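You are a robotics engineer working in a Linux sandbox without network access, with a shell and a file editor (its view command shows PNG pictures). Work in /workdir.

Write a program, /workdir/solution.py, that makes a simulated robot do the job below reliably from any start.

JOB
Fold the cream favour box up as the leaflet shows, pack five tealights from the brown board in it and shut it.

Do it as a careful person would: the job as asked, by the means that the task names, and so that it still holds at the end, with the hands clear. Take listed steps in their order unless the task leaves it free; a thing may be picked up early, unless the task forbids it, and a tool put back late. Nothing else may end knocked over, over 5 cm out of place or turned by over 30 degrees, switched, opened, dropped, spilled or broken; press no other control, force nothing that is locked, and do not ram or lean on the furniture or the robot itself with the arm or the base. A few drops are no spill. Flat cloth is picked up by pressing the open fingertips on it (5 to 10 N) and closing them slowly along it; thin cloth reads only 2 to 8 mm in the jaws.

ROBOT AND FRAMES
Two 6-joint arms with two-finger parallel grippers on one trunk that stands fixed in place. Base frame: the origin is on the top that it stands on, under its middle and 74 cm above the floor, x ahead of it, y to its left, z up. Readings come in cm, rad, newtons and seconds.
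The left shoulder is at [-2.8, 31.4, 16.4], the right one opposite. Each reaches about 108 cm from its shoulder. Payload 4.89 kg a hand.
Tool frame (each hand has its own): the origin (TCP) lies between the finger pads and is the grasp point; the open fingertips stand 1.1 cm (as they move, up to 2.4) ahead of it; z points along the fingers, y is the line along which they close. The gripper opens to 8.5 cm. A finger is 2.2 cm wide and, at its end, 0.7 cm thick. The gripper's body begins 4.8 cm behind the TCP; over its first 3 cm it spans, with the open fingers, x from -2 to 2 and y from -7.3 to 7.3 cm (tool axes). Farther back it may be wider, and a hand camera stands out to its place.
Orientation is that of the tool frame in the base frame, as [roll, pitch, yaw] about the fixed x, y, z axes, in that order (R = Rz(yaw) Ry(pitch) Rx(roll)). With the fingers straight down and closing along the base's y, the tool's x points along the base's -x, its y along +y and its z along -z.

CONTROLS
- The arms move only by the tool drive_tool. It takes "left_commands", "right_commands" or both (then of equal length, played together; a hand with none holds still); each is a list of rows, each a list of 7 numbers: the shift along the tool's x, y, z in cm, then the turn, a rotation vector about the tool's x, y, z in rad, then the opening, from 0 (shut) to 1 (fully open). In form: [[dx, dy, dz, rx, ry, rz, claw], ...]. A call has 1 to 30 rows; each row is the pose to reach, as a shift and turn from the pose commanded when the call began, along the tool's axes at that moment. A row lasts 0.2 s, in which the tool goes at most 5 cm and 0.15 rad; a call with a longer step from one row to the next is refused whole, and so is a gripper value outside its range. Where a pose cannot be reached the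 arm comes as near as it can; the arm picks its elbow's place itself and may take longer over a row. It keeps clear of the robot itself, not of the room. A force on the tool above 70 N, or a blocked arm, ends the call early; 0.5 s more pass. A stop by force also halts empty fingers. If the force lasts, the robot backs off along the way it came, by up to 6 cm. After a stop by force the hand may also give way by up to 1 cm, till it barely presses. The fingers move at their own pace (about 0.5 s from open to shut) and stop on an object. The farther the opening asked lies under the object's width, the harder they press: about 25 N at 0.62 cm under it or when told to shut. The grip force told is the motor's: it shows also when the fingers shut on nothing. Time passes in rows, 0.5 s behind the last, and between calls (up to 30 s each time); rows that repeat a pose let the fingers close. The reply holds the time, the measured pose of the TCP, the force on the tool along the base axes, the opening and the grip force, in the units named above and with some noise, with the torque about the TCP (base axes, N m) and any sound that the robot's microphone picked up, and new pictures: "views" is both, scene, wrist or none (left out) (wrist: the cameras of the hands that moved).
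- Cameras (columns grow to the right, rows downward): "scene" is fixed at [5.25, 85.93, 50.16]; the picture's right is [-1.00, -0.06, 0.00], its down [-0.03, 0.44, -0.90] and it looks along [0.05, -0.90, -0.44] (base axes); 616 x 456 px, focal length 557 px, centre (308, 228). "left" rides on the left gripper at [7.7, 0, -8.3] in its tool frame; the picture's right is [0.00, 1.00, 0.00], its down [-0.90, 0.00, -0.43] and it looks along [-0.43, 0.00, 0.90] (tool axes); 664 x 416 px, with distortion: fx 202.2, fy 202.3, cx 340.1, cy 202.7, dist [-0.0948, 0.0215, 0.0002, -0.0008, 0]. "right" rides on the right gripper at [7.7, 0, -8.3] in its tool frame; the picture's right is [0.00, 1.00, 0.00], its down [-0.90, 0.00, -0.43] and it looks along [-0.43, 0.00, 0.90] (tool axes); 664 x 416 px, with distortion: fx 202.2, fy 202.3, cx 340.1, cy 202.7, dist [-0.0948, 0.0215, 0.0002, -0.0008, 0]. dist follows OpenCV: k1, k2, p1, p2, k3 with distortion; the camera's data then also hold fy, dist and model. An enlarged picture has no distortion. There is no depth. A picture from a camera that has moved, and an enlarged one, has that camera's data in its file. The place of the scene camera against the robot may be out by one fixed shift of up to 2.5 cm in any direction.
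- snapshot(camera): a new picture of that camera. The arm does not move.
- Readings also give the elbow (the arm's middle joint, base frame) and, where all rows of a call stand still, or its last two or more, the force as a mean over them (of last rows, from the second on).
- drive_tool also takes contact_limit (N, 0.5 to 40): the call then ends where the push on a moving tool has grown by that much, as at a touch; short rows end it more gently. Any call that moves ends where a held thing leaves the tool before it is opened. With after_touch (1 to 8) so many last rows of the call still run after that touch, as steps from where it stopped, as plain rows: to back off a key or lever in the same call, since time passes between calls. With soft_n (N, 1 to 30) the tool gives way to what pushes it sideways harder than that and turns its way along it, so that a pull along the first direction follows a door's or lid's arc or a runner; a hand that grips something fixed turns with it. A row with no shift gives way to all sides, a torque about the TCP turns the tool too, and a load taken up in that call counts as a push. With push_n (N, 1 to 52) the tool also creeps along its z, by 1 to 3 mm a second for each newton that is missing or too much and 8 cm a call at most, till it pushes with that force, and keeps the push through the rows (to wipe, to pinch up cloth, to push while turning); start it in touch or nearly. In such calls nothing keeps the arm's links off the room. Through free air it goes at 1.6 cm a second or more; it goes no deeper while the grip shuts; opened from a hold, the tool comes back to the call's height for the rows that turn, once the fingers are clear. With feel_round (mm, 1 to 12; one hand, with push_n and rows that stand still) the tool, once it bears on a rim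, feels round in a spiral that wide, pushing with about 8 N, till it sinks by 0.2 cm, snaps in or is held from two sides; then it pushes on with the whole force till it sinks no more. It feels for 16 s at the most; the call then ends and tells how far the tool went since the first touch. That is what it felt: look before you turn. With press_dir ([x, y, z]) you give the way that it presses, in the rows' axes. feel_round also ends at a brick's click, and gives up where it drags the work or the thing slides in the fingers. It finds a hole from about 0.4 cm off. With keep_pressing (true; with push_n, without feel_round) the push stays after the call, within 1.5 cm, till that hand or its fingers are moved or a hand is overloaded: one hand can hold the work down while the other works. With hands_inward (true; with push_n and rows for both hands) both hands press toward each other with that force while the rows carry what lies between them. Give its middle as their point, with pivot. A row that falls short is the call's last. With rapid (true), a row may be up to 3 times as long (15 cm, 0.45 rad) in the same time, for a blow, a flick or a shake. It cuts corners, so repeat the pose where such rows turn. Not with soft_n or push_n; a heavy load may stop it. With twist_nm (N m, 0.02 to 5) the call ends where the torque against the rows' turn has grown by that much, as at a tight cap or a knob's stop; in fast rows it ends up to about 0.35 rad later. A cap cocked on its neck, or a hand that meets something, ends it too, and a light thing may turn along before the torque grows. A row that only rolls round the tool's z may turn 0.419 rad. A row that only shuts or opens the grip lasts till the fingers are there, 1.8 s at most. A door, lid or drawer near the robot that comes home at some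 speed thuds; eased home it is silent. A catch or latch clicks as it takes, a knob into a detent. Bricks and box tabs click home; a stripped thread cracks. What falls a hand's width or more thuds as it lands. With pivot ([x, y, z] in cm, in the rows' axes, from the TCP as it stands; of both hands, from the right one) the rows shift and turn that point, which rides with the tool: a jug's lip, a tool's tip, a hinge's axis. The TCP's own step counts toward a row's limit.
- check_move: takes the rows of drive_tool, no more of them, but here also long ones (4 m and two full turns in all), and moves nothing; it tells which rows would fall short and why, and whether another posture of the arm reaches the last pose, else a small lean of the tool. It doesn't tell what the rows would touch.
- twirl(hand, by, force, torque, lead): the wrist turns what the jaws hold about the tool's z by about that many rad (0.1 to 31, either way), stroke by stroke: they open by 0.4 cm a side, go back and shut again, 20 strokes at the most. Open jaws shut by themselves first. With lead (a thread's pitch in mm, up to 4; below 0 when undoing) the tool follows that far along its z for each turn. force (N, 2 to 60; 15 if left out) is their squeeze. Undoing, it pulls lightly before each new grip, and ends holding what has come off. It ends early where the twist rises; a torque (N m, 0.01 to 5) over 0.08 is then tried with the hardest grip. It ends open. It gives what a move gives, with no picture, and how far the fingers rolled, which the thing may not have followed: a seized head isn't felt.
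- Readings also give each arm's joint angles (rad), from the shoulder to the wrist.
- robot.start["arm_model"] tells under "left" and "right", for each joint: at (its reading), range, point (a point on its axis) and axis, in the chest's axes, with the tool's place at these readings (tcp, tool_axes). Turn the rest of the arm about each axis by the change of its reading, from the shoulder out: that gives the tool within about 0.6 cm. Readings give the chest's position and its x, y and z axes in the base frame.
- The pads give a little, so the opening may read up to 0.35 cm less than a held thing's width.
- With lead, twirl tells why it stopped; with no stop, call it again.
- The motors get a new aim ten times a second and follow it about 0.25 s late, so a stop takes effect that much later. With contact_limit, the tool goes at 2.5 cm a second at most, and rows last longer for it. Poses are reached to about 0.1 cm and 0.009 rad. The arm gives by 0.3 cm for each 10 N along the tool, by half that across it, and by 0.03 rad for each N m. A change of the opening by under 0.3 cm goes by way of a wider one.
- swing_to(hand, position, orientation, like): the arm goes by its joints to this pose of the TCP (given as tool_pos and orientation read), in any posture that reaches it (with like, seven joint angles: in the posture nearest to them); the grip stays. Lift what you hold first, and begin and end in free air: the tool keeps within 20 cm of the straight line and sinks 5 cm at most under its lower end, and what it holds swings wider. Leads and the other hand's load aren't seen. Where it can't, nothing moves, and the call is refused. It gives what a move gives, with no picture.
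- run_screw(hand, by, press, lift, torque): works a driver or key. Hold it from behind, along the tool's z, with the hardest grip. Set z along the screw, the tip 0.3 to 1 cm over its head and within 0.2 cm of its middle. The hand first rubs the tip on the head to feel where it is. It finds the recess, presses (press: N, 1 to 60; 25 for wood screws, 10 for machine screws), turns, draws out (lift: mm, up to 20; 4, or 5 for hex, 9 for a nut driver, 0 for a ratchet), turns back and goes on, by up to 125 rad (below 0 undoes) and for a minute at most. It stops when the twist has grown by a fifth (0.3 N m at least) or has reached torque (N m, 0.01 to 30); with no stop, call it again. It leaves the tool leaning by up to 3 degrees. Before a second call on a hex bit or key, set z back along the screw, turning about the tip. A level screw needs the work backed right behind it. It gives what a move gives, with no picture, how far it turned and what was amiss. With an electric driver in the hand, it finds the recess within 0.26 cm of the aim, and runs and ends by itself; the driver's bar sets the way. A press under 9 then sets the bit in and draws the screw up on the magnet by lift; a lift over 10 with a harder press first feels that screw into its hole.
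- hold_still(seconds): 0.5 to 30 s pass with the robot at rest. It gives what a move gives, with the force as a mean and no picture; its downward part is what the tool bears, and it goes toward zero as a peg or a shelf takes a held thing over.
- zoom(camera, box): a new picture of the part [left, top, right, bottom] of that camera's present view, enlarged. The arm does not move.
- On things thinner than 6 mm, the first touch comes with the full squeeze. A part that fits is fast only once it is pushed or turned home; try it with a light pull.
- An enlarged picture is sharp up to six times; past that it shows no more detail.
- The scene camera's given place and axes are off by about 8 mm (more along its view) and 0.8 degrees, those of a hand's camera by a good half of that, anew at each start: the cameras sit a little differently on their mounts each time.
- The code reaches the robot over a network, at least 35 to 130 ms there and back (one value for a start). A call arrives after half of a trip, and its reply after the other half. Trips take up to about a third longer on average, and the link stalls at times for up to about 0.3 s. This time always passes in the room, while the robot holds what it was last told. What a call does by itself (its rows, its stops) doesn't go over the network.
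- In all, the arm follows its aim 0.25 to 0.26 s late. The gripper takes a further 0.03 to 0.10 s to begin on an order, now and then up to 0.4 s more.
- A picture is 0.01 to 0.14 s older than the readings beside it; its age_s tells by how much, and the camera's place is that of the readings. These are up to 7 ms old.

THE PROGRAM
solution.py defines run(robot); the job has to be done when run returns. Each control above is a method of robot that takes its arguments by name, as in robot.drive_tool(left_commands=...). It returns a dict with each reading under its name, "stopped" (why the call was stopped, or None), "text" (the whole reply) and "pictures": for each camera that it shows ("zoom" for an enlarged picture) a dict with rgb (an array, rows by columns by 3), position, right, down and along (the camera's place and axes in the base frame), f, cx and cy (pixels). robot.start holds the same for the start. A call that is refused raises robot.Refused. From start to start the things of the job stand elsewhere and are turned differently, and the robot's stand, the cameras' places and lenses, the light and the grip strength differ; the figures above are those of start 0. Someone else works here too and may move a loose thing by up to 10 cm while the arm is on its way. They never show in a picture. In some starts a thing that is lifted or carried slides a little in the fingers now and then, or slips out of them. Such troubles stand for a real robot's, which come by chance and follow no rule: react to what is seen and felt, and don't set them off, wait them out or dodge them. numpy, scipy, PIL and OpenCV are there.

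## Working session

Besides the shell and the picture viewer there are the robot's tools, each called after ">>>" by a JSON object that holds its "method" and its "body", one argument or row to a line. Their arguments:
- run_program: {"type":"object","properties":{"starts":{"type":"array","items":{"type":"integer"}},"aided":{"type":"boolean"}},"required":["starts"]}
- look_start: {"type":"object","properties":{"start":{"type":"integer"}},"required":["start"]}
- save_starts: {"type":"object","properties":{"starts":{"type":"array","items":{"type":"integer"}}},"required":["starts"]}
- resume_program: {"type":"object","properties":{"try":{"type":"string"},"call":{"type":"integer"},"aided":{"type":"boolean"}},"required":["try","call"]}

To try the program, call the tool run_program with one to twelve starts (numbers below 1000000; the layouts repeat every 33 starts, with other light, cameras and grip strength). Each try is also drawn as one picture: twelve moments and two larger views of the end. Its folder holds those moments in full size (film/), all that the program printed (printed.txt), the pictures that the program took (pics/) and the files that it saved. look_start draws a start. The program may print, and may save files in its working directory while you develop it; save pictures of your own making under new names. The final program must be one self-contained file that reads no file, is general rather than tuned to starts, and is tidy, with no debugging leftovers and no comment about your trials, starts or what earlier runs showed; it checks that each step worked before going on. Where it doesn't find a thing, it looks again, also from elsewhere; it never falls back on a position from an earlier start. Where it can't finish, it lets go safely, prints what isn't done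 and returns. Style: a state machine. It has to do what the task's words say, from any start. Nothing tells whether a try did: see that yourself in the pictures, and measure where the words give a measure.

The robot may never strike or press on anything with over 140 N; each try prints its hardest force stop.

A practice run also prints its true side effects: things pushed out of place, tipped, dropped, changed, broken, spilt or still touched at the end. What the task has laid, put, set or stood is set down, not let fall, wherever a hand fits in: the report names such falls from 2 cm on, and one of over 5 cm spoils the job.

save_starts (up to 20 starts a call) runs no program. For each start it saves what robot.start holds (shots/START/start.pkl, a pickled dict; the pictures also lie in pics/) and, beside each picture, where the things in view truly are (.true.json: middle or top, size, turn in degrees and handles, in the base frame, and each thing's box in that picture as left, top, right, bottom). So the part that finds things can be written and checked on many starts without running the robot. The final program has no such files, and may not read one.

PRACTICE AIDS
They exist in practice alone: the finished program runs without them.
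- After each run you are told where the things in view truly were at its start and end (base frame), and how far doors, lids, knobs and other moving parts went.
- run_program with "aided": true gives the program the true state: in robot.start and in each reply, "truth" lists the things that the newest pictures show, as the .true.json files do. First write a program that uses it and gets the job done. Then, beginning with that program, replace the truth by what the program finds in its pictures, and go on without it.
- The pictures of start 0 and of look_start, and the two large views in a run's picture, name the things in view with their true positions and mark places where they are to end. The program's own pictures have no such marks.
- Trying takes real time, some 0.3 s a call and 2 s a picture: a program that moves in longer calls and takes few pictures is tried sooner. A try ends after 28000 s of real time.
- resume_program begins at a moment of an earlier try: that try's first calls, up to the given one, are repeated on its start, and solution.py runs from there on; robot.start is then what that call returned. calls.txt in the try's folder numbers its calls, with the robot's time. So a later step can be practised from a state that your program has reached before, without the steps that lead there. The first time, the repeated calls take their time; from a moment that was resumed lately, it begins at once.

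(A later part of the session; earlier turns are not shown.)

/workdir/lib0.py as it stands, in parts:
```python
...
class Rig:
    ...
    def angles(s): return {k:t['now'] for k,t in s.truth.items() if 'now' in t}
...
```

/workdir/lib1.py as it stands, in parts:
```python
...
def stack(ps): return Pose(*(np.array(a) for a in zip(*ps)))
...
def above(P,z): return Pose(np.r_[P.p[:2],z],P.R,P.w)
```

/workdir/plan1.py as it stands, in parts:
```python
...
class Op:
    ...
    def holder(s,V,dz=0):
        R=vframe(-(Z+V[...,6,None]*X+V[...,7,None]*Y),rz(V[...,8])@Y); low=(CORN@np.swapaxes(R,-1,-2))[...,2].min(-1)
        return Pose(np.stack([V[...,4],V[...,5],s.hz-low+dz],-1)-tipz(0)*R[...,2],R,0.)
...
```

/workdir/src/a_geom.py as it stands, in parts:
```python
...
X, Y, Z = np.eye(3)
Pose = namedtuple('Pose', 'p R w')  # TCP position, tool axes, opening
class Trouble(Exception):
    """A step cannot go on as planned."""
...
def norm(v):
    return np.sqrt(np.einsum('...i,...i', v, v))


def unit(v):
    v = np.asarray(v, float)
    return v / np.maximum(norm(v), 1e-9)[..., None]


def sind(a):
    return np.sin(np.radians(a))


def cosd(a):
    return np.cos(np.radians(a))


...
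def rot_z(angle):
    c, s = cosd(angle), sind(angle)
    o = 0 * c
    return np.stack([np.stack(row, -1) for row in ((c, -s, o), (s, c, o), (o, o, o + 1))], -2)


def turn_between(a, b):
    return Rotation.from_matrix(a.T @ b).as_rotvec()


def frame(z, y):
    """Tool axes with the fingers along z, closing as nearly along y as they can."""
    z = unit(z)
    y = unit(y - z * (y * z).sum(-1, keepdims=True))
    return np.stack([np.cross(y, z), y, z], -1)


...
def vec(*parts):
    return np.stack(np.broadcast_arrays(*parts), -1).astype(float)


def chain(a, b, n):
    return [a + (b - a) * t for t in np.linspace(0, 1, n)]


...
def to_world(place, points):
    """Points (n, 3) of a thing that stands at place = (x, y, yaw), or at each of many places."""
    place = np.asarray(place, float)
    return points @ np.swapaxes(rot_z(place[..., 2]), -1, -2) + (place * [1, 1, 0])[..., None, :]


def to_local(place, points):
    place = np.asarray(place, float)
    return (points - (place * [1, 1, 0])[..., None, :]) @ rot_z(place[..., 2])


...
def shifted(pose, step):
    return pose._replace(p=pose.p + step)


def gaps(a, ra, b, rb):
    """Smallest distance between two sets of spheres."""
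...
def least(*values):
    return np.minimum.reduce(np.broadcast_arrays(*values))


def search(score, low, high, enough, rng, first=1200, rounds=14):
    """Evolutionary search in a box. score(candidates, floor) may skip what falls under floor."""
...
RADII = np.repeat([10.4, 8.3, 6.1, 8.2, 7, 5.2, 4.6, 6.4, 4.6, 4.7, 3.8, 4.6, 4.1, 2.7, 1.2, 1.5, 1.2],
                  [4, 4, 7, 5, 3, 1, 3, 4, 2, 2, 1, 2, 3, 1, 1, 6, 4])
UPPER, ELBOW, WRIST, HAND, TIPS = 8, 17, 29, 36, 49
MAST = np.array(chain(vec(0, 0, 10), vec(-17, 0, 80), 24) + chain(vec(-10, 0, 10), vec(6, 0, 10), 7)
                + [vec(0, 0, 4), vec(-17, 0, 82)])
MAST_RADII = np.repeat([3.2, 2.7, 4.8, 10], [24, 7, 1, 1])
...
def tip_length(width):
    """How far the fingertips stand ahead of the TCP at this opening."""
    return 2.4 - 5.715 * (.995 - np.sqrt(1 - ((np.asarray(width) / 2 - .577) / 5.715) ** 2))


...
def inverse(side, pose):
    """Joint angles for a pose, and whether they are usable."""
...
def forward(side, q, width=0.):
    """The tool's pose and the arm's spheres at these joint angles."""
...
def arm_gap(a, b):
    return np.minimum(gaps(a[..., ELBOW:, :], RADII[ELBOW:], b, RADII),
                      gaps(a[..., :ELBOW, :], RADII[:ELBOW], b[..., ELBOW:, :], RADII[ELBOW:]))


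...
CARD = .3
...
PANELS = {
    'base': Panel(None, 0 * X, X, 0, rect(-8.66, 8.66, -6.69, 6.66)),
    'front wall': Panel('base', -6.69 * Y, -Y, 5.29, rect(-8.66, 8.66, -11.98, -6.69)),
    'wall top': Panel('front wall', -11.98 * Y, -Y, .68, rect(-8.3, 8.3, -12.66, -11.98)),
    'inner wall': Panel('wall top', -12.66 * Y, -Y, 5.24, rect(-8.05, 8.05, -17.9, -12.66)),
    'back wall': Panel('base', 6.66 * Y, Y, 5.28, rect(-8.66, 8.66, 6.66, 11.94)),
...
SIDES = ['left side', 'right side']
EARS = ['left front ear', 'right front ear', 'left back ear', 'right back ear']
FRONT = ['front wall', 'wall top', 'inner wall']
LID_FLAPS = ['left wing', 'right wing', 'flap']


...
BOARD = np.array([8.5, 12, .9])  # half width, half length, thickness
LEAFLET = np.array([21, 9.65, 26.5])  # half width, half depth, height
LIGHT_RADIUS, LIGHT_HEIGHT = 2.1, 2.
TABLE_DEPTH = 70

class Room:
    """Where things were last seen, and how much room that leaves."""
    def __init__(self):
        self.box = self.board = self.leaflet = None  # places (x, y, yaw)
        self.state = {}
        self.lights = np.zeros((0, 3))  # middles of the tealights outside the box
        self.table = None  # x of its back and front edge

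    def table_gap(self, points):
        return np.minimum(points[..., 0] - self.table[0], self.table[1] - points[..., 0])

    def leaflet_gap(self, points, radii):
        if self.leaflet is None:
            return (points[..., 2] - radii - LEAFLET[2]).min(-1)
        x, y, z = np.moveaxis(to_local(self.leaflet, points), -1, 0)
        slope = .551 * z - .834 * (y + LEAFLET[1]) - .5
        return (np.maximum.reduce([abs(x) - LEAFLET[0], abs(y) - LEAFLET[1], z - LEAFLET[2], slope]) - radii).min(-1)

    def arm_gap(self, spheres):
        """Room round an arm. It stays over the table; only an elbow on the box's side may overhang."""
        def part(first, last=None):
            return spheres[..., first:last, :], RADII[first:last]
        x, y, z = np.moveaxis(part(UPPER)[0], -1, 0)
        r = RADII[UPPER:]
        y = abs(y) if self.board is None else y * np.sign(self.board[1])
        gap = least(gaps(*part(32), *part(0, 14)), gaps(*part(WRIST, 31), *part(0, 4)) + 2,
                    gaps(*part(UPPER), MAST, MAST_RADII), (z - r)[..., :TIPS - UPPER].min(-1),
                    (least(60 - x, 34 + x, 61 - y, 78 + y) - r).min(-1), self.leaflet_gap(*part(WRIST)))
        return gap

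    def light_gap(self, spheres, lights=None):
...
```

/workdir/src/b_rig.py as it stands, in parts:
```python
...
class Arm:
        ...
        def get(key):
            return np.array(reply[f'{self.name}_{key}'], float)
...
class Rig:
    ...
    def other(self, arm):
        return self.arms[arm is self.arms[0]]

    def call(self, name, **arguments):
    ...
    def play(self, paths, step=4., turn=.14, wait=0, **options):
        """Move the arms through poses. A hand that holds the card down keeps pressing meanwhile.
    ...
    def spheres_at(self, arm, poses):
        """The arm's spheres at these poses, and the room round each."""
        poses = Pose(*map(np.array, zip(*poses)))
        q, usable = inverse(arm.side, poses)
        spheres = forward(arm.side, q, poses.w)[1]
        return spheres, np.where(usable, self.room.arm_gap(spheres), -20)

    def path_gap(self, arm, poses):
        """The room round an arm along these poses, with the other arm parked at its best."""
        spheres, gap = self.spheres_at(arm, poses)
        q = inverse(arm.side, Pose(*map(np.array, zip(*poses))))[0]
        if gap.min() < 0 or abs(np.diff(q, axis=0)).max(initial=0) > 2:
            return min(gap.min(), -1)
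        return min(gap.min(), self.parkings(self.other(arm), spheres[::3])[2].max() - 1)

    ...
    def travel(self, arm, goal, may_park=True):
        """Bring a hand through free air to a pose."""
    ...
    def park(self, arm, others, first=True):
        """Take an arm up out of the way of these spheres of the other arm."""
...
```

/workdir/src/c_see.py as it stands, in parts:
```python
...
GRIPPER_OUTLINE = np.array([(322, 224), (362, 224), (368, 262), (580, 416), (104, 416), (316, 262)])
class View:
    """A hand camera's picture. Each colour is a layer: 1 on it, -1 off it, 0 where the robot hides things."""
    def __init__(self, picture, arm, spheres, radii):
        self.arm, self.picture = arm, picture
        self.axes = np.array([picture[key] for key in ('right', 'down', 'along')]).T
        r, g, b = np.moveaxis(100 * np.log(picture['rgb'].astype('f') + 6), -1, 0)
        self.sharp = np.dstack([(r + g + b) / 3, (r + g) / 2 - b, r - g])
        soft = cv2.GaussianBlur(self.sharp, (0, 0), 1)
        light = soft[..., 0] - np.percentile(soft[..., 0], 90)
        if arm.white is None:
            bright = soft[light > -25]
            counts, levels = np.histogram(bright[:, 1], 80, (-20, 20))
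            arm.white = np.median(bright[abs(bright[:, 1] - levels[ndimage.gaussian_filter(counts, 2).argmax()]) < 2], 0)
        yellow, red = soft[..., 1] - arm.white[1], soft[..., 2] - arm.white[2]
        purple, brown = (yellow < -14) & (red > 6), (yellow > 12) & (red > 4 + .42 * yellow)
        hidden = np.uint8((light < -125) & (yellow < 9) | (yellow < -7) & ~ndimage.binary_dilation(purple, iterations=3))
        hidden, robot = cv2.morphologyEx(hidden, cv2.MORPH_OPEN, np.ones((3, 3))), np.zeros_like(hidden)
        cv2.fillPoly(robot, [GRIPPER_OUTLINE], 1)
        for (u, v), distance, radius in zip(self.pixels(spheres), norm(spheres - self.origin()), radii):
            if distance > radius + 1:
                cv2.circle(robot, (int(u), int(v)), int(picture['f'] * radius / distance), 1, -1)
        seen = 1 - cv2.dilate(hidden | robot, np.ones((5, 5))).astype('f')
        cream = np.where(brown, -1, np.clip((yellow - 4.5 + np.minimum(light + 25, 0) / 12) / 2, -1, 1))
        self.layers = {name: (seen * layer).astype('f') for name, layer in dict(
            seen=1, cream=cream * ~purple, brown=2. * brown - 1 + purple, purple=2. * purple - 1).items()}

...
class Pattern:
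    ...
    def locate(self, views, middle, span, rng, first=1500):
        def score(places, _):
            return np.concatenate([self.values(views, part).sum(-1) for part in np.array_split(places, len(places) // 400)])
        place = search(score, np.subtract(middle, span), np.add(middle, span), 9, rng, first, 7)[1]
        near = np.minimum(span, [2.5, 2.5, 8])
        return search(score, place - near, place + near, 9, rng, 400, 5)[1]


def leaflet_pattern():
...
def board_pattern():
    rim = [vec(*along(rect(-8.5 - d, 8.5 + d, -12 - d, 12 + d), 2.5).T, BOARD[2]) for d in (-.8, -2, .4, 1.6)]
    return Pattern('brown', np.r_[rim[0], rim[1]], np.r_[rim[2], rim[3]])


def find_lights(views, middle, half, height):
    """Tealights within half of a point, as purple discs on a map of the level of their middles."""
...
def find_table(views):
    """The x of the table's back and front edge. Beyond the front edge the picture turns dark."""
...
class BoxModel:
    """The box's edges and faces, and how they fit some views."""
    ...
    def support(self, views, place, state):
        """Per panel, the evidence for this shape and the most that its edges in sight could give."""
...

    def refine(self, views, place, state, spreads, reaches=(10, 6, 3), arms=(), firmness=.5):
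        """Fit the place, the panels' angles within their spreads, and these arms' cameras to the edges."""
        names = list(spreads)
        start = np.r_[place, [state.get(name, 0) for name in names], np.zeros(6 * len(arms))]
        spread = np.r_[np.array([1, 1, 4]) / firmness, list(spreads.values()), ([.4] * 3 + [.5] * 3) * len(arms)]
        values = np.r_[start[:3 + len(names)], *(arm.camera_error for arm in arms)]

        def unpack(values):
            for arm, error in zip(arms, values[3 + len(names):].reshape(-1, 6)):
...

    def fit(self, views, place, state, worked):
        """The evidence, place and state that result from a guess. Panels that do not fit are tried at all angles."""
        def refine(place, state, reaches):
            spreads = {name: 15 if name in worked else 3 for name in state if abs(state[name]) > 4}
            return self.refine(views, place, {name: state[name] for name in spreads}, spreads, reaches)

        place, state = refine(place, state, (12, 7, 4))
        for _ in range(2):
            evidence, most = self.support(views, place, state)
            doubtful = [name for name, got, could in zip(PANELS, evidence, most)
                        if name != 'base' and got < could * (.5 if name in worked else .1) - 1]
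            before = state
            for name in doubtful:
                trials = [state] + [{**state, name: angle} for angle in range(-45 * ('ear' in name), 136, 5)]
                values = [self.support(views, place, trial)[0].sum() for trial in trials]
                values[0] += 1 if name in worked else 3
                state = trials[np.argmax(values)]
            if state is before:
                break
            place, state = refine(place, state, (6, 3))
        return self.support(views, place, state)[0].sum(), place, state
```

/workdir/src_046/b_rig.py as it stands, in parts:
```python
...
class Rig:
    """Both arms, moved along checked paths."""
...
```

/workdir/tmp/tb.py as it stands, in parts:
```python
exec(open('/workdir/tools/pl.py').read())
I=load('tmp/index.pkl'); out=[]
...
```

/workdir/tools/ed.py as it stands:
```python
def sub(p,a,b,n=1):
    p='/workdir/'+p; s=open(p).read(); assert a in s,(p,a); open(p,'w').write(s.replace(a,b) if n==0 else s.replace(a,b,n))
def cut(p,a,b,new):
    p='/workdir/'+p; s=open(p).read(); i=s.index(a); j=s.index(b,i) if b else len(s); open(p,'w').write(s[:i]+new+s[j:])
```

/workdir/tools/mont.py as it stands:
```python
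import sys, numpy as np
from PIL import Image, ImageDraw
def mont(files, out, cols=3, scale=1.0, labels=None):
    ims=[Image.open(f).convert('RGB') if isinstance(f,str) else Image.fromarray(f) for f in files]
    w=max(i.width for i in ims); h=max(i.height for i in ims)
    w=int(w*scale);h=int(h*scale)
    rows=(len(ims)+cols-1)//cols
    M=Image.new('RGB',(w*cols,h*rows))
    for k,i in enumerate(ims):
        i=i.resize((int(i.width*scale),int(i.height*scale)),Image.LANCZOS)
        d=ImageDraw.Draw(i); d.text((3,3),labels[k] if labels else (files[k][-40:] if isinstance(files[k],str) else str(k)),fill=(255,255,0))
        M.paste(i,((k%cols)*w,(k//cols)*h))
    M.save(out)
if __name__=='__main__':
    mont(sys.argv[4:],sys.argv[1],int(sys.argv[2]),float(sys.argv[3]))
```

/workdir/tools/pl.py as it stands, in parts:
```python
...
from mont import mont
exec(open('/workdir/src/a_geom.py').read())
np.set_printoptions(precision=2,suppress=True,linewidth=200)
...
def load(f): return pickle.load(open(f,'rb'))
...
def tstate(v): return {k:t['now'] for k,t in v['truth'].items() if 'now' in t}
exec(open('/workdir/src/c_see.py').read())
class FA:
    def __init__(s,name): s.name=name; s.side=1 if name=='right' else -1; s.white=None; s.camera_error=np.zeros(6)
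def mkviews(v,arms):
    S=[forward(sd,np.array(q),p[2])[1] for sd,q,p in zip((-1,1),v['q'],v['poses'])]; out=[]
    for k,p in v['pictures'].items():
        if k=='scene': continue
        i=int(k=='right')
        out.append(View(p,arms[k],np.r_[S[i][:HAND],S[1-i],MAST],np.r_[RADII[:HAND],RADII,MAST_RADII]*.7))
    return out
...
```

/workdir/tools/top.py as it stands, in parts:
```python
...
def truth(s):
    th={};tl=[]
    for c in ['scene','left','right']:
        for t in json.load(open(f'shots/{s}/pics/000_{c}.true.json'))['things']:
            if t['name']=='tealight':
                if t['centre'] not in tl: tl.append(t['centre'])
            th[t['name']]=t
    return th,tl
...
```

```bash
cd /workdir && cat > src/c_eyes.py <<'E'
# ---------------------------------------------------------------- looking

class Eyes:
    """Keeps the room up to date from the hands' cameras."""

    def __init__(self, rig):
        self.rig, self.room, self.model = rig, rig.room, BoxModel()
        self.patterns = {'leaflet': leaflet_pattern(), 'board': board_pattern()}
        self.seen_state = {}

    def view(self, arm):
        picture = self.rig.call('snapshot', camera=arm.name)['pictures'][arm.name]
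        return View(picture, arm, np.r_[arm.spheres()[:HAND], self.rig.other(arm).spheres(), MAST],
                    .7 * np.r_[RADII[:HAND], RADII, MAST_RADII])

    def overview(self, roll, x):
        rig = self.rig
        for arm in sorted(rig.arms, key=lambda arm: -arm.side * arm.pose.p[1]):
            rig.travel(arm, Pose(vec(x, -18 * arm.side, 46), rot_z(roll * arm.side) @ frame(-Z, Y), 0.))
        return [self.view(arm) for arm in rig.arms]

    def survey(self, x):
        """Find everything from high over the table. Returns the views."""
        room, rng = self.room, self.rig.rng
        room.leaflet = None
        ahead = self.overview(0, x)
        views = ahead + self.overview(90, x)
        room.table = find_table(ahead)
        for name, pattern in {**self.patterns, 'box': self.model.pattern(room.state)}.items():
            middle, span = [np.mean(room.table), 0, 0], [TABLE_DEPTH / 2, 45, 180]
            places = [pattern.locate(views, middle, span, rng, 20000)]
            if getattr(room, name) is not None:
                places.insert(0, pattern.locate(views, getattr(room, name), [14, 14, 45], rng))
            place = places[np.argmax(pattern.values(views, np.array(places)).sum(-1) - .05 * np.arange(len(places)))]
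            DEV.log('  found', name, place, np.round(pattern.agreement(views, place), 2))  #DEV
            if pattern.agreement(views, place)[1] < .6:
                raise Trouble(f'the {name} is not in sight')
            setattr(room, name, place)
        lights = self.lights_near(views, [np.mean(room.table), 0], 55)
        room.lights = lights[~room.in_box(lights) & (room.table_gap(lights) > 0)]
        return views

    def calibrate(self, views):
        """Two low views of the flat blank by a hand, turned opposite ways, show how its camera really sits."""
        room = self.room
        for arm in self.rig.arms:
            yaws = np.arange(0, 360, 30)
            for _ in range(2):
                pose = self.look_pose([arm], yaws, (22, 28, 34))[1]
                if pose:
                    self.go_look(arm, pose)
                    views = views + [self.view(arm)]
                    yaws = np.degrees(np.arctan2(pose.R[1, 0], pose.R[0, 0])) + np.arange(-60, 61, 30)
        place = self.model.pattern({}).locate(views[-1:], room.box, [3, 3, 8], self.rig.rng)
        room.box = self.model.refine(views, place, {}, {}, (16, 12, 8, 5, 3, 3), self.rig.arms)[0]
        DEV.log('  calibrated', room.box, *[a.camera_error for a in self.rig.arms], np.round([self.model.quality([v], room.box, {}) for v in views], 2))  #DEV
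        if min(self.model.quality([view], room.box, {}) for view in views) < .15:
            for arm in self.rig.arms:
                arm.camera_error = np.zeros(6)
            raise Trouble('the views of the blank do not agree')

    def target(self):
        return to_world(self.room.box, 3 * Y[None])[0]

    def look_pose(self, arms, yaws, heights):
        """The best arm and pose from which to see the box; the pose is None if there is none."""
        rig, best = self.rig, (0, None, None)
        for arm in arms:
            choices = np.array([(yaw, lean, height) for height in heights for yaw in yaws for lean in (0, -15, 15, -30)])
            yaw, lean, height = choices.T
            R = rot_z(yaw) @ frame(vec(0, sind(lean), -cosd(lean)), Y)
            poses = Pose(self.target() - height[:, None] * R[..., 2] - 3 * R[..., 0], R, 0 * yaw)
            q, usable = inverse(arm.side, poses)
            costs = .06 * (height - heights[0]) + .03 * abs(lean) + .1 * abs(q - arm.q).max(1) + .4 * (arm is not arms[0])
            for i in np.argsort(costs):
                if usable[i] and 3 - costs[i] > best[0]:
                    pose = Pose(poses.p[i], R[i], 0.)
                    best = max(best, (min(rig.path_gap(arm, [pose]), 3) - costs[i], arm, pose), key=lambda option: option[0])
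        return best[1:]

    def go_look(self, arm, pose):
        """Bring a hand to a pose, with the other arm out of its view."""
        rig = self.rig
        idle, spheres = rig.other(arm), rig.spheres_at(arm, [pose])[0]
        sight = np.array(chain(self.target(), pose.p, 5))
        if arm_gap(spheres, idle.spheres()).min() < 5 or gaps(idle.spheres()[ELBOW:], RADII[ELBOW:], sight, 0) < 14:
            rig.park(idle, spheres)
        rig.travel(arm, pose)

    def guesses(self):
        """States that the last piece of work may have left the box in."""
        room = self.room
        yield room.state
        for names, outcomes in ((FRONT, ((0, 0, 0), (20, 10, 40), (48, 52, 20), (48, 52, 60), (85, 70, 75))),
                                (['back wall', 'lid'], ((0, 0), (12, 10), (28, 0), (52, 52), (75, 65), (88, 78)))):
            if room.worked & set(names):
                yield from ({**self.seen_state, **dict(zip(names, angles))} for angles in outcomes)

    def view_box(self, favourite):
        """Measure the box's place and folds from above. Returns the view."""
        rig, room, model = self.rig, self.room, self.model
        for yaws in ((0, 180, 20, -20, 160, 200), (60, 90, 120, 240, 270, 300)):
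            arm, pose = self.look_pose([favourite, rig.other(favourite)], room.box[2] + np.array(yaws), (24, 29, 34))
            if not pose:
                continue
            self.go_look(arm, pose)
            views = [self.view(arm)]
            _, place, state = model.read(views, room.box, list(self.guesses()), room.worked, rig.rng)
            DEV.viewed(self, views, place, state)  #DEV
            if model.quality(views, place, state) > .25:
                room.box, room.state, room.worked, self.seen_state = place, state, set(), state
                return views[0]
        raise Trouble('the box is not as expected')

    def confirm_box(self, arms, tolerance):
        """Check from where the hands are that the box has not moved."""
        room, model = self.room, self.model
        views = [self.view(arm) for arm in arms]
        place = model.refine(views, room.box, room.state, {}, (10, 6, 3), firmness=2)[0]
        evidence, most = np.sum(model.support(views, place, room.state), 1)
        DEV.confirmed(self, views, place, evidence, most)  #DEV
        if most > 10:
            moved, room.box = norm((place - room.box) * [1, 1, .2]), place
            if evidence < .1 * most or moved > tolerance:
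                raise Trouble('the box has moved')

    def confirm_room(self, view):
        for name, pattern in self.patterns.items():
            share, agreement = pattern.agreement([view], getattr(self.room, name))
            DEV.log('  still', name, round(share, 2), round(agreement, 2))  #DEV
            if share > .4 and agreement < .4:
                raise Trouble(f'the {name} has moved')

    def lights_near(self, views, middle, half):
        """The middles of the tealights near a point, on the board or beside it."""
        lights = []
        for point in find_lights(views, middle, half, BOARD[2] + WAX_LEVEL):
            on_board = (abs(to_local(self.room.board, point[None])[0, :2]) < BOARD[:2]).all()
            lights += [point] if on_board else list(find_lights(views, point, 4, WAX_LEVEL)[:1])
        return np.reshape(lights, (-1, 3)) + (LIGHT_HEIGHT / 2 - WAX_LEVEL) * Z

    def find_light(self, arm, expected, tolerance):
        """Where a tealight is, seen from close by."""
        lights = self.lights_near([self.view(arm)], expected, 6)
        DEV.lit(expected, lights)  #DEV
        lights = lights[norm(lights - expected) < tolerance]
        if not len(lights):
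            raise Trouble('a tealight has moved')
        return lights[0]

    def packed_lights(self, view):
        """The tealights in the box, in its frame."""
        lights = find_lights([view], self.room.box, 13, CARD + WAX_LEVEL)
        return to_local(self.room.box, lights[self.room.in_box(lights)])[:, :2]
E
python3 - <<'E'
import sys; sys.path.insert(0,'tools')
from ed import *
sub('src/a_geom.py',"LIGHT_RADIUS, LIGHT_HEIGHT = 2.1, 2.\n","LIGHT_RADIUS, LIGHT_HEIGHT, WAX_LEVEL = 2.1, 2., 1.4\n")
sub('src/a_geom.py',"""        self.state = {}
""","""        self.state, self.worked = {}, set()  # the box's folds, and the panels touched since it was seen
""")
sub('src/a_geom.py',"""    def leaflet_gap(self""","""    def in_box(self, points):
        return (abs(to_local(self.box, points))[:, :2] < [8.3, 6.6]).all(1)

    def leaflet_gap(self""")
sub('src/a_geom.py',"""LID_FLAPS = ['left wing', 'right wing', 'flap']
""","""WINGS = ['left wing', 'right wing']
LID_FLAPS = WINGS + ['flap']
LATCHED = dict.fromkeys(FRONT + SIDES + EARS[:2], 90)
""")
sub('src/c_see.py',"        cv2.fillPoly(robot, [GRIPPER_OUTLINE], 1)\n","        cv2.fillPoly(robot, [GRIPPER_OUTLINE], int(arm.pose.w < 1))\n")
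sub('src/c_see.py',"""    def refine(self, views""","""    def quality(self, views, place, state):
        evidence, most = self.support(views, place, state)
        return evidence.sum() / (most.sum() + 1)

    def refine(self, views""")
cut('src/c_see.py',"    def fit(self, views, place, state, worked):",None,'''    def fit(self, views, place, state, worked):
        """The evidence, place and state that result from a guess. Panels that do not fit are tried at all angles."""
        fixed = LATCHED if LATCHED.items() <= state.items() else {}

        def refine(place, state, reaches):
            spreads = {name: 15 if name in worked else 3 for name in state if abs(state[name]) > 4 and name not in fixed}
            return self.refine(views, place, {name: state[name] for name in [*spreads, *fixed]}, spreads, reaches)

        place, state = refine(place, state, (12, 7, 4))
        for _ in range(2):
            evidence, most = self.support(views, place, state)
            doubtful = [name for name, got, could in zip(PANELS, evidence, most)
                        if name not in ['base', *fixed] and got < could * (.5 if name in worked else .1) - 1]
            before = state
            for name in doubtful:
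                trials = [state] + [{**state, name: angle} for angle in range(-45 * ('ear' in name), 136, 5)]
                values = [self.support(views, place, trial)[0].sum() for trial in trials]
                values[0] += 1 if name in worked else 3
                state = trials[np.argmax(values)]
            if state is before:
                break
            place, state = refine(place, state, (6, 3))
        return self.support(views, place, state)[0].sum(), place, state

    def read(self, views, place, states, worked, rng):
        """The best fit from some guessed states, starting at a place and at wherever the card shows."""
        starts = []
        for state in states:
            for start in (place, self.pattern(state).locate(views, place, [16, 16, 45], rng)):
                start = self.refine(views, start, state, {}, (12, 6))[0]
                starts.append((self.support(views, start, state)[0].sum(), start, state))
        starts.sort(key=lambda start: -start[0])
        distinct = [start for i, start in enumerate(starts) if not any(
            start[2] is other[2] and norm(start[1] - other[1]) < .5 for other in starts[:i])]
        return max((self.fit(views, start, state, worked) for _, start, state in distinct[:3]), key=lambda fit: fit[0])


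''')
sub('tools/pl.py',"s.camera_error=np.zeros(6)","s.camera_error=np.zeros(6); s.pose=Pose(0,0,0.)")
sub('tools/pl.py',"        i=int(k=='right')\n","        i=int(k=='right'); arms[k].pose=Pose(*v['poses'][i])\n")
E
cat > src/z_dev.py <<'E'
import pickle, time, os
np.set_printoptions(precision=2, suppress=True, linewidth=200)
class Dev:
    def __init__(s): s.f=open('log.txt','a'); s.n=0; s.truth={}; s.seen={}; s.tl=[]; s.t=0; s.k=0; s.last={}; s.text=''; s.t0=time.time(); s.rig=None
    def log(s,*a): print(*a,file=s.f,flush=True)
    def clock(s): return f'[{s.n}] t={s.t} cpu={time.process_time():.0f} real={time.time()-s.t0:.0f}'
    def extra(s,r):
        keys=('head pan','stops so far','time','left_','right_','chest','left joints','right joints','stopped in row')
        return ' | '.join(l for l in r['text'].split('\n') if not l.startswith(keys))[:200]
    def called(s,name,r):
        s.n+=1; s.t=r.get('time',s.t); s.text=r['text']
        if name=='drive_tool' and not r['stopped'] and s.extra(r): s.log('   note:',s.extra(r))
        if r.get('pictures'):
            T=r.get('truth') or []
            s.seen={t['name'].replace('cream favour ','').replace('box ','').replace('lid wing','wing').replace('lid flap','flap').replace('tuck flap','flap'):t for t in T}; s.truth.update(s.seen)
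            s.tl=[t for t in T if t['name']=='tealight']
    def ang(s): return {k:t['now'] for k,t in s.seen.items() if 'now' in t}
    def place(s,n): t=s.truth[n]; return np.array([*t['centre'][:2],t['yaw']],float)
    def err(s,place):
        if 'box' not in s.seen: return ''
        e=place-s.place('box'); e[2]=(e[2]+180)%360-180; return f'e={e}'+' BADPOSE'*int(norm(e*[1,1,.25])>.45)
    def changes(s):
        a=s.ang(); c={k:v for k,v in a.items() if abs(v-s.last.get(k,0))>1.5}; s.last.update(c); return ' '.join(f'{k}={v}' for k,v in c.items())
    def keep(s,tag,views,rig,**more):
        s.k+=1; room=rig.room; pickle.dump(dict(tag=tag,pictures={v.arm.name:v.picture for v in views},truth=s.truth,seen=list(s.seen),tl=s.tl,q=[a.q for a in rig.arms],poses=[tuple(a.pose) for a in rig.arms],
            cams={a.name:(a.camera_error,a.white) for a in rig.arms},state=dict(room.state),box=room.box,worked=room.worked,board=room.board,leaflet=room.leaflet,**more),open(f'v{s.k:03d}.pkl','wb'))
    def viewed(s,eyes,views,place,state):
        s.keep('view',views,eyes.rig,fit=(place,state),before=eyes.seen_state); tr=s.ang()
        got=' '.join(f'{k}={state.get(k,0):.0f}'+(f'/{tr[k]:.0f}'+'!!'*int(abs(tr[k]-state.get(k,0))>8) if k in tr else '') for k in PANELS if k in eyes.room.worked or abs(state.get(k,0)-eyes.seen_state.get(k,0))>5 or abs(state.get(k,0)-tr.get(k,state.get(k,0)))>8)
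        s.changes(); s.log(s.clock(),f'v{s.k}',views[0].arm.name,place,s.err(place),f'q={eyes.model.quality(views,place,state):.2f}',got)
    def confirmed(s,eyes,views,place,ev,most):
        s.keep('confirm',views,eyes.rig); s.log(f'  confirm v{s.k} d={place-eyes.room.box} {ev:.0f}/{most:.0f}',s.err(place))
    def lit(s,expected,lights):
        c=[np.array(t['centre']) for t in s.tl]; l=lights[norm(lights-expected).argmin()] if len(lights) else expected*np.nan
        s.log('  light d',l-expected,'e',min((l-x for x in c),key=norm) if c else '')
    def say(s,f,tag):
        a=f.worker; force=a.force@rot_z(f.room.box[2]); n=s.n; ex=s.extra(dict(text=s.text)); ch=''
        if s.verbose(tag): s.keep(tag,[f.eyes.view(a)],f.rig); ch=s.changes()
        s.log(f'  [{n}]',tag,'f',np.round([force@f.fold.out,force@f.fold.across,force[2]],1),'w',a.pose.w,'z',round(a.pose.p[2]+tip_length(a.pose.w)*a.pose.R[2,2],2),'hf',f.holder.force[2],ch,ex)
    def verbose(s,tag): return tag in ('up','crease','flat','trap','catch','shut','loose','lid 44','lid bent','lid alone','lid 91')
DEV=Dev()
E
cat > mk.sh <<'E'
#!/bin/bash
cd /workdir; cat src/a_geom.py src/b_rig.py src/c_see.py src/c_eyes.py src/d_plan.py src/e_fold.py src/f_pack.py src/g_job.py src/z_dev.py "$@" > solution.py; python3 -m pyflakes solution.py 2>/dev/null; python3 -m py_compile solution.py
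E
touch src/g_job.py; grep -n "swing_to\|check_move" -r runs/022_start14/calls.txt | head -3; python3 -c "
import pickle;d=pickle.load(open('runs/022_start14/cal.pkl','rb'));import collections;print(collections.Counter((x['kind'],x['why'][:50]) for x in d))"; cat tmp/cal.py | head -40
```

```text
2:2 3.7 s check_move
3:3 3.9 s check_move
4:4 4.0 s check_move
Counter({('arm', 'the arm would meet the other arm'): 102, ('pole', "the arm would meet the robot's body"): 51, ('base', "the arm would meet the robot's body"): 49, ('pole', 'the arm would meet the other arm'): 9, ('pole', 'joint 6 at its end (1 is at the shoulder)'): 8, ('arm', 'every row is in reach'): 7, ('pole', 'every row is in reach'): 4, ('base', 'every row is in reach'): 1, ('arm', 'joint 6 at its end (1 is at the shoulder)'): 1})
exec(open('lib0.py').read()); exec(open('kin0.py').read())
import collections
D=pickle.load(open('runs/022_start14/cal.pkl','rb'))
print(collections.Counter((d['kind'],d['why']) for d in D))
def caps(side,q,w):
    S,p,R=links(side,q)
    ex=[([0,0,-11],[0,0,-8]),([7.7,0,-9.5],[7.7,0,-9]),([0,0,-4],[0,0,1.5])]
    E=np.array([[p+R@a,p+R@b] for a,b in ex])
    return np.concatenate([S,E]),np.r_[LR,4,3,1.5]
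N=LN+['palm','cam','fing']
for kind in ('base','arm'):
  res=collections.defaultdict(list)
  for d in D:
    if d['kind']!=kind or 'meet' not in d['why']: continue
    q,ok=ik(1,d['p'],d['R']); A,r=caps(1,q,0)
    if kind=='base':
        M=segdist(A[:3,None],A[None,5:])-r[:3,None]-r[None,5:]; i,j=np.unravel_index(M.argmin(),M.shape); j2=j+5
    else:
        B,_=caps(-1,d['qL'],0); M=segdist(A[:,None],B[None])-r[:,None]-r[None]; i,j=np.unravel_index(M.argmin(),M.shape); j2=j
    res[N[i],N[j2]].append(round(float(M[i,j]),1))
  for k,v in res.items(): print(kind,k,sorted(v))
res=collections.defaultdict(list)
for d in D:
    if d['kind']!='pole' or 'meet' not in d['why']: continue
    q,ok=ik(1,d['p'],d['R']); A,r=caps(1,q,0)
    P=np.array([[[0,0,0],[0,0,80.]]]); M=segdist(A,P)-r; i=M.argmin()
    t=np.linspace(0,1,30)[:,None]; pts=A[i,0]*(1-t)+A[i,1]*t; c=pts[np.hypot(*pts[:,:2].T).argmin()]
    res[N[i]].append((int(c[2]),int(np.degrees(np.arctan2(c[1],c[0]))),round(float(M[i]),1)))
for k,v in res.items(): print(k,sorted(v))
print('----')
P=np.array([[[0,0,10],[-17,0,80.]],[[-10,0,10],[6,0,10]],[[0,0,3],[0,0,5]]]); pr=np.array([1.7,2.5,4.5]); PN=['pole','brk','foot']
res=collections.defaultdict(list)
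for d in D:
    if d['kind']!='pole' or 'body' not in d['why']: continue
    q,ok=ik(1,d['p'],d['R']); A,r=caps(1,q,0)
    M=segdist(A[:,None],P[None])-r[:,None]-pr[None]; i,j=np.unravel_index(M.argmin(),M.shape)
    res[N[i],PN[j]].append((int(d['p'][2]),round(float(M[i,j]),1)))
for k,v in res.items(): print(k,sorted(v))
```

```bash
cd /workdir && python3 - <<'E'
exec(open('/workdir/tools/pl.py').read())
def sg(q):
    S=forward(-1,np.array(q),0.)[1]; D=norm(S[39:,None]-S[None,20:27])-RADII[39:,None]-RADII[20:27]; i,j=np.unravel_index(D.argmin(),D.shape); return round(D.min(),1),i+39,j+20
print(sg([-0.15,-0.12,0.65,-0.07,2.,1.18]))
I=load('tmp/index.pkl'); G=[sg(q)[0] for d in I for f,v in I[d] for q in v['q']]; print(np.percentile(G,[0,1,5,50]))
E
cat > src/x3.py <<'E'
def run(robot):
    rig=Rig(robot,Room()); eyes=Eyes(rig); room=rig.room; rng=np.random.default_rng(int(abs(robot.start['pictures']['scene']['position'][0])*1000))
    DEV.log(os.uname(),os.cpu_count(),DEV.clock()); t=time.time(); np.linalg.svd(np.random.rand(600,600)); DEV.log('svd',time.time()-t)
    rig.play({a:[Pose(np.r_[a.aim.p[:2],44],a.aim.R,0.)] for a in rig.arms})
    view=eyes.view
    def v2(arm): w=view(arm); DEV.keep('cal',[w],rig); return w
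    eyes.view=v2
    views=eyes.survey(22); DEV.log(DEV.clock(),room.table,room.lights.round(1).tolist())
    for n,k in (('box','box'),('board','brown board'),('leaflet','leaflet')):
        if k in DEV.truth: DEV.log(n,getattr(room,n)-DEV.place(k))
    eyes.calibrate(views); DEV.log(DEV.clock(),DEV.err(room.box)); eyes.view=view
    for a in rig.arms: eyes.confirm_room(eyes.view_box(a))
    out=[]; side=1 if room.box[1]>0 else -1
    def axes(n,lean):
        a=rng.uniform(0,2*np.pi,n); t=np.tan(np.radians(lean*rng.random(n)**.7))
        return frame(-vec(t*np.cos(a),t*np.sin(a),1),rot_z(rng.uniform(-180,180,n))@Y)
    for k in range(4):
        holder=rig.arms[k%2]; worker=rig.other(holder)
        for _ in range(200):
            H=Pose(vec(rng.uniform(10,30),side*rng.uniform(-8,20),13),axes(1,38)[0],0.)
            if rig.path_gap(holder,[H])>2.5: break
        try:
            rig.park(worker,rig.spheres_at(holder,[H])[0]); rig.travel(holder,H); holder.holding=True
            S=holder.spheres(); n=20000
            def gap(P):
                q,ok=inverse(worker.side,P); W=forward(worker.side,q,P.w)[1]; return np.where(ok&(room.arm_gap(W)>1),arm_gap(W,S),np.nan),W
            P=Pose(H.p+rng.uniform([-22,-25,-8],[22,25,10],(n,3)),axes(n,60),rng.choice([0,0,2.5,6.],n)); g,W=gap(P); keep=(g>-3)&(g<-1.5)
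            P=Pose(*(x[keep] for x in P)); g=g[keep]; W=W[keep]
            grad=unit(np.stack([gap(shifted(P,e*.3))[0]-g for e in np.eye(3)],-1)); A=shifted(P,grad*10); ga=gap(A)[0]; count={}
            order=[i for i in range(len(g)) if ga[i]>6]
            for i in order:
                if norm(A.p[i]-H.p)>20 and worker.pose.p[2]>35:
                    try: rig.travel(worker,Pose(A.p[i]+vec(0,0,12),A.R[i],0.))
                    except Trouble: pass
            done=0
            for i in order:
                D=norm(W[i][:,None]-S[None])-RADII[:,None]-RADII; a,b=np.unravel_index(D.argmin(),D.shape); key=tuple(sorted(np.searchsorted([8,17,29,33,36,41,43],[a,b],'right')))
                if count.get(key,0)>=5 or done>=32: continue
                path=[A.p[i]+(P.p[i]-A.p[i])*t for t in np.linspace(0,1,30)]; aim=worker.aim
                rows=[[*map(float,aim.R.T@(p-aim.p)),*map(float,turn_between(aim.R,P.R[i])),float(P.w[i]/8.5)] for p in path]
                t=robot.check_move(**{worker.name+'_commands':rows})['text']; m=re.search(r'\(row (\d+): ([^;]*);',t); done+=1
                if not m or int(m[1])>1: count[key]=count.get(key,0)+1
                out.append(dict(side=worker.side,path=np.array(path),R=P.R[i],w=P.w[i],wnow=worker.pose.w,qh=holder.q,row=int(m[1]) if m else None,why=m[2] if m else t[:200],text=t[:600]))
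            DEV.log(DEV.clock(),k,len(order),count)
        except Trouble as e: DEV.log('TROUBLE',e)
        holder.holding=False
        pickle.dump(out,open('cal.pkl','wb'))
E
./mk.sh src/x3.py; python3 - <<'E'
import pickle
v=pickle.load(open('/workdir/runs/046_start1/v002.pkl','rb')); print(list(v['truth']))
E
```

```text
(np.float64(-0.3), np.int64(48), np.int64(25))
[ 0.3   6.51  9.9  18.8 ]
['box', 'tealight', 'inside', 'leaflet', 'left side', 'left front ear', 'left back ear', 'left wing', 'front wall', 'wall top']
```

```bash
cd /workdir && python3 - <<'E'
import sys,pickle; sys.path.insert(0,'tools')
from ed import *
v=pickle.load(open('/workdir/runs/046_start1/v010.pkl','rb')); print(list(v['truth']))
sub('src/a_geom.py',"""        gap = least(gaps(*part(32), *part(0, 14)), gaps(*part(WRIST, 31), *part(0, 4)) + 2,
                    gaps(*part(UPPER), MAST, MAST_RADII), (z - r)[..., :TIPS - UPPER].min(-1),
                    (least(60 - x, 34 + x, 61 - y, 78 + y) - r).min(-1), self.leaflet_gap(*part(WRIST)))
        return gap
""","""        return least(gaps(*part(32), *part(0, 14)), gaps(*part(WRIST, 31), *part(0, 4)) + 2, gaps(*part(41), *part(21, 27)) - 1,
                     gaps(*part(UPPER), MAST, MAST_RADII), (z - r)[..., :TIPS - UPPER].min(-1),
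                     (least(60 - x, 34 + x, 61 - y, 78 + y) - r).min(-1), self.leaflet_gap(*part(WRIST)))
""")
E
sed -i "s/('board','brown board')/('board','board')/" src/x3.py; ./mk.sh src/x3.py
```

```text
['box', 'tealight', 'inside', 'leaflet', 'left side', 'left front ear', 'left back ear', 'left wing', 'front wall', 'wall top', 'back wall', 'right side', 'right back ear', 'lid', 'right wing', 'right front ear', 'inner wall', 'flap']
```

>>> {"method": "run_program", "body": {
  "starts": [14,22],
  "aided": true
}}

```text
start 14: the program crashed; ended at 16 s after 9 calls; force stops 0; side effects: none; picture: runs/047_start14/film.png
truly, at the start (base frame, cm): cream favour box middle [17.9, -19.0, 0.2], turned -3.0 degrees; tealight middle [8.1, 26.5, 1.9], turned 113.0 degrees; cream favour box inside top [17.9, -18.9, 0.3], turned -3.0 degrees; tealight middle [23.8, 23.5, 1.9], turned 62.0 degrees; tealight middle [15.1, 20.6, 1.9], turned 79.0 degrees; tealight middle [6.4, 17.7, 1.9], turned 96.0 degrees; tealight middle [22.1, 14.7, 1.9], turned 45.0 degrees; cream favour box right lid wing middle [29.1, -1.2, 0.2], turned to 0.0 degrees (shut 90.0, open 0.0); cream favour box right back ear middle [29.7, -10.4, 0.2], turned to 0.0 degrees (shut 90.0, open 0.0); cream favour box right side middle [29.2, -19.7, 0.2], turned to -0.0 degrees (shut 90.0, open 0.0); cream favour box lid middle [18.9, -0.9, 0.2], turned to -0.0 degrees (shut 90.0, open 0.0); cream favour box lid flap middle [19.4, 7.4, 0.2], turned to 0.0 degrees (shut 90.0, open 0.0); cream favour box back wall middle [18.4, -9.7, 0.2], turned to -0.0 degrees (shut 90.0, open 0.0); large taped parcel middle [30.0, 83.0, 9.0], turned 178.0 degrees; cream favour box right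 front ear middle [28.6, -28.9, 0.2], turned to -0.0 degrees (shut 90.0, open 0.0)
truly, at the end (base frame, cm): cream favour box middle [17.9, -19.0, 0.2], turned -3.0 degrees; tealight middle [8.1, 26.5, 1.9], turned 113.0 degrees; cream favour box inside top [17.9, -18.9, 0.3], turned -3.0 degrees; tealight middle [23.8, 23.5, 1.9], turned 62.0 degrees; tealight middle [15.1, 20.6, 1.9], turned 79.0 degrees; tealight middle [6.4, 17.7, 1.9], turned 96.0 degrees; tealight middle [22.1, 14.7, 1.9], turned 45.0 degrees
truly, parts that move: cream favour box right lid wing turns from 90 (shut) to 0 (open) degrees: 0 at the start, 0 to 0 on the way, 0 at the end; cream favour box right back ear turns from 90 (shut) to 0 (open) degrees: 0 at the start, 0 to 0 on the way, 0 at the end; cream favour box right side turns from 90 (shut) to 0 (open) degrees: -0 at the start, -0 to -0 on the way, -0 at the end; cream favour box lid turns from 90 (shut) to 0 (open) degrees: -0 at the start, -0 to -0 on the way, -0 at the end; cream favour box lid flap turns from 90 (shut) to 0 (open) degrees: 0 at the start, 0 to 0 on the way, 0 at the end; cream favour box back wall turns from 90 (shut) to 0 (open) degrees: -0 at the start, -0 to -0 on the way, -0 at the end; cream favour box right front ear turns from 90 (shut) to 0 (open) degrees: -0 at the start, -0 to -0 on the way, -0 at the end
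Traceback (most recent call last):
  File "solution.py", line 1704, in run
    views=eyes.survey(22); DEV.log(DEV.clock(),room.table,room.lights.round(1).tolist())
  File "solution.py", line 869, in survey
    raise Trouble(f'the {name} is not in sight')
<run_path>.Trouble: the leaflet is not in sight

start 22: the program crashed; ended at 45 s after 18 calls; force stops 0; side effects: none; picture: runs/047_start22/film.png
truly, at the start (base frame, cm): cream favour box middle [5.4, 20.5, 0.2], turned -155.0 degrees; tealight middle [3.6, -16.6, 1.9], turned -110.0 degrees; tealight middle [19.1, -12.6, 1.9], turned -59.0 degrees; tealight middle [21.3, -21.3, 1.9], turned -42.0 degrees; tealight middle [5.8, -25.3, 1.9], turned -93.0 degrees; tealight middle [12.5, -18.9, 1.9], turned -76.0 degrees; box leaflet middle [39.2, 14.3, 13.3], turned -90.0 degrees; cream favour box left lid wing middle [22.4, 8.1, 0.2], turned to 0.0 degrees (shut 90.0, open 0.0); cream favour box lid flap middle [16.6, -3.5, 0.2], turned to 0.0 degrees (shut 90.0, open 0.0); cream favour box lid middle [13.0, 4.1, 0.2], turned to -0.0 degrees (shut 90.0, open 0.0); brown board middle [12.5, -18.9, 0.5], turned -76.0 degrees
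truly, at the end (base frame, cm): cream favour box middle [5.4, 20.5, 0.2], turned -155.0 degrees; tealight middle [3.6, -16.6, 1.9], turned -110.0 degrees; cream favour box inside top [5.4, 20.4, 0.3], turned -155.0 degrees; tealight middle [19.1, -12.6, 1.9], turned -59.0 degrees; tealight middle [21.3, -21.3, 1.9], turned -42.0 degrees; tealight middle [5.8, -25.3, 1.9], turned -93.0 degrees; tealight middle [12.5, -18.9, 1.9], turned -76.0 degrees; cream favour box back wall middle [9.3, 12.1, 0.2], turned to -0.0 degrees (shut 90.0, open 0.0); cream favour box left back ear middle [19.5, 16.9, 0.2], turned to 0.0 degrees (shut 90.0, open 0.0); cream favour box left side middle [15.6, 25.3, 0.2], turned to -0.0 degrees (shut 90.0, open 0.0); cream favour box lid middle [13.0, 4.1, 0.2], turned to -0.0 degrees (shut 90.0, open 0.0); cream favour box right back ear middle [-1.0, 7.4, 0.2], turned to 0.0 degrees (shut 90.0, open 0.0); cream favour box right side middle [-4.9, 15.7, 0.2], turned to -0.0 degrees (shut 90.0, open 0.0); cream favour box front wall middle [1.4, 29.0, 0.2], turned to -0.0 degrees (shut 90.0, open 0.0); cream favour box left lid wing middle [22.4, 8.1, 0.2], turned to 0.0 degrees (shut 90.0, open 0.0); cream favour box right lid wing middle [4.0, -0.5, 0.2], turned to 0.0 degrees (shut 90.0, open 0.0)
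truly, parts that move: cream favour box left lid wing turns from 90 (shut) to 0 (open) degrees: 0 at the start, 0 to 0 on the way, 0 at the end; cream favour box lid flap turns from 90 (shut) to 0 (open) degrees: 0 at the start, 0 to 0 on the way, 0 at the end; cream favour box lid turns from 90 (shut) to 0 (open) degrees: -0 at the start, -0 to -0 on the way, -0 at the end; cream favour box back wall turns from 90 (shut) to 0 (open) degrees: -0 at the start, -0 to -0 on the way, -0 at the end; cream favour box right back ear turns from 90 (shut) to 0 (open) degrees: 0 at the start, 0 to 0 on the way, 0 at the end; cream favour box right side turns from 90 (shut) to 0 (open) degrees: -0 at the start, -0 to -0 on the way, -0 at the end; cream favour box left back ear turns from 90 (shut) to 0 (open) degrees: 0 at the start, 0 to 0 on the way, 0 at the end; cream favour box left side turns from 90 (shut) to 0 (open) degrees: -0 at the start, -0 to -0 on the way, -0 at the end
Traceback (most recent call last):
  File "solution.py", line 1707, in run
    eyes.calibrate(views); DEV.log(DEV.clock(),DEV.err(room.box)); eyes.view=view
    ~~~~~~~~~~~~~~^^^^^^^
  File "solution.py", line 892, in calibrate
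    raise Trouble('the views of the blank do not agree')
<run_path>.Trouble: the views of the blank do not agree
```

```bash
cd /workdir; cat runs/047_start{14,22}/log.txt; cat > tmp/c1.py <<'E'
exec(open('/workdir/tools/pl.py').read())
ims=[]
for d in sys.argv[1:]:
    for f in sorted(glob.glob(d+'/v*.pkl')):
        v=load(f); ims+=[p['rgb'] for p in v['pictures'].values()]
mont(ims,'tmp/m1.png',3,.75)
E
python3 tmp/c1.py runs/047_start14 runs/047_start22
```

```text
posix.uname_result(sysname='Linux', nodename='vm', release='6.18.44-fc-v3296', version='#1 SMP PREEMPT_DYNAMIC @0', machine='x86_64') 2 [0] t=0 cpu=2 real=0
svd 0.363025426864624
  found leaflet [ 19.73 -20.48 -46.84] [0.63 0.4 ]
posix.uname_result(sysname='Linux', nodename='vm', release='6.18.44-fc-v3296', version='#1 SMP PREEMPT_DYNAMIC @0', machine='x86_64') 2 [0] t=0 cpu=2 real=0
svd 0.3864002227783203
  found leaflet [ 37.8   14.08 -88.72] [0.79 0.96]
  found board [ 11.96 -19.2  104.5 ] [0.64 0.96]
  found box [   4.9    20.44 -155.69] [0.81 0.99]
[9] t=15.2 cpu=13 real=44 (np.float64(4.5), np.float64(72.5)) [[5.4, -25.8, 1.9], [18.8, -13.0, 1.9], [12.1, -19.4, 1.9], [21.1, -21.8, 1.9]]
box [-0.5  -0.06 -0.69]
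leaflet [-1.4  -0.22  1.28]
  calibrated [   5.37   20.52 -154.94] [ 0.45  0.12  0.28 -0.11  0.44  0.28] [-0.1  -0.11  0.25 -0.48 -0.23  0.21] [ 0.08  0.02  0.11 -0.13  0.1   0.12  0.06  0.  ]
```

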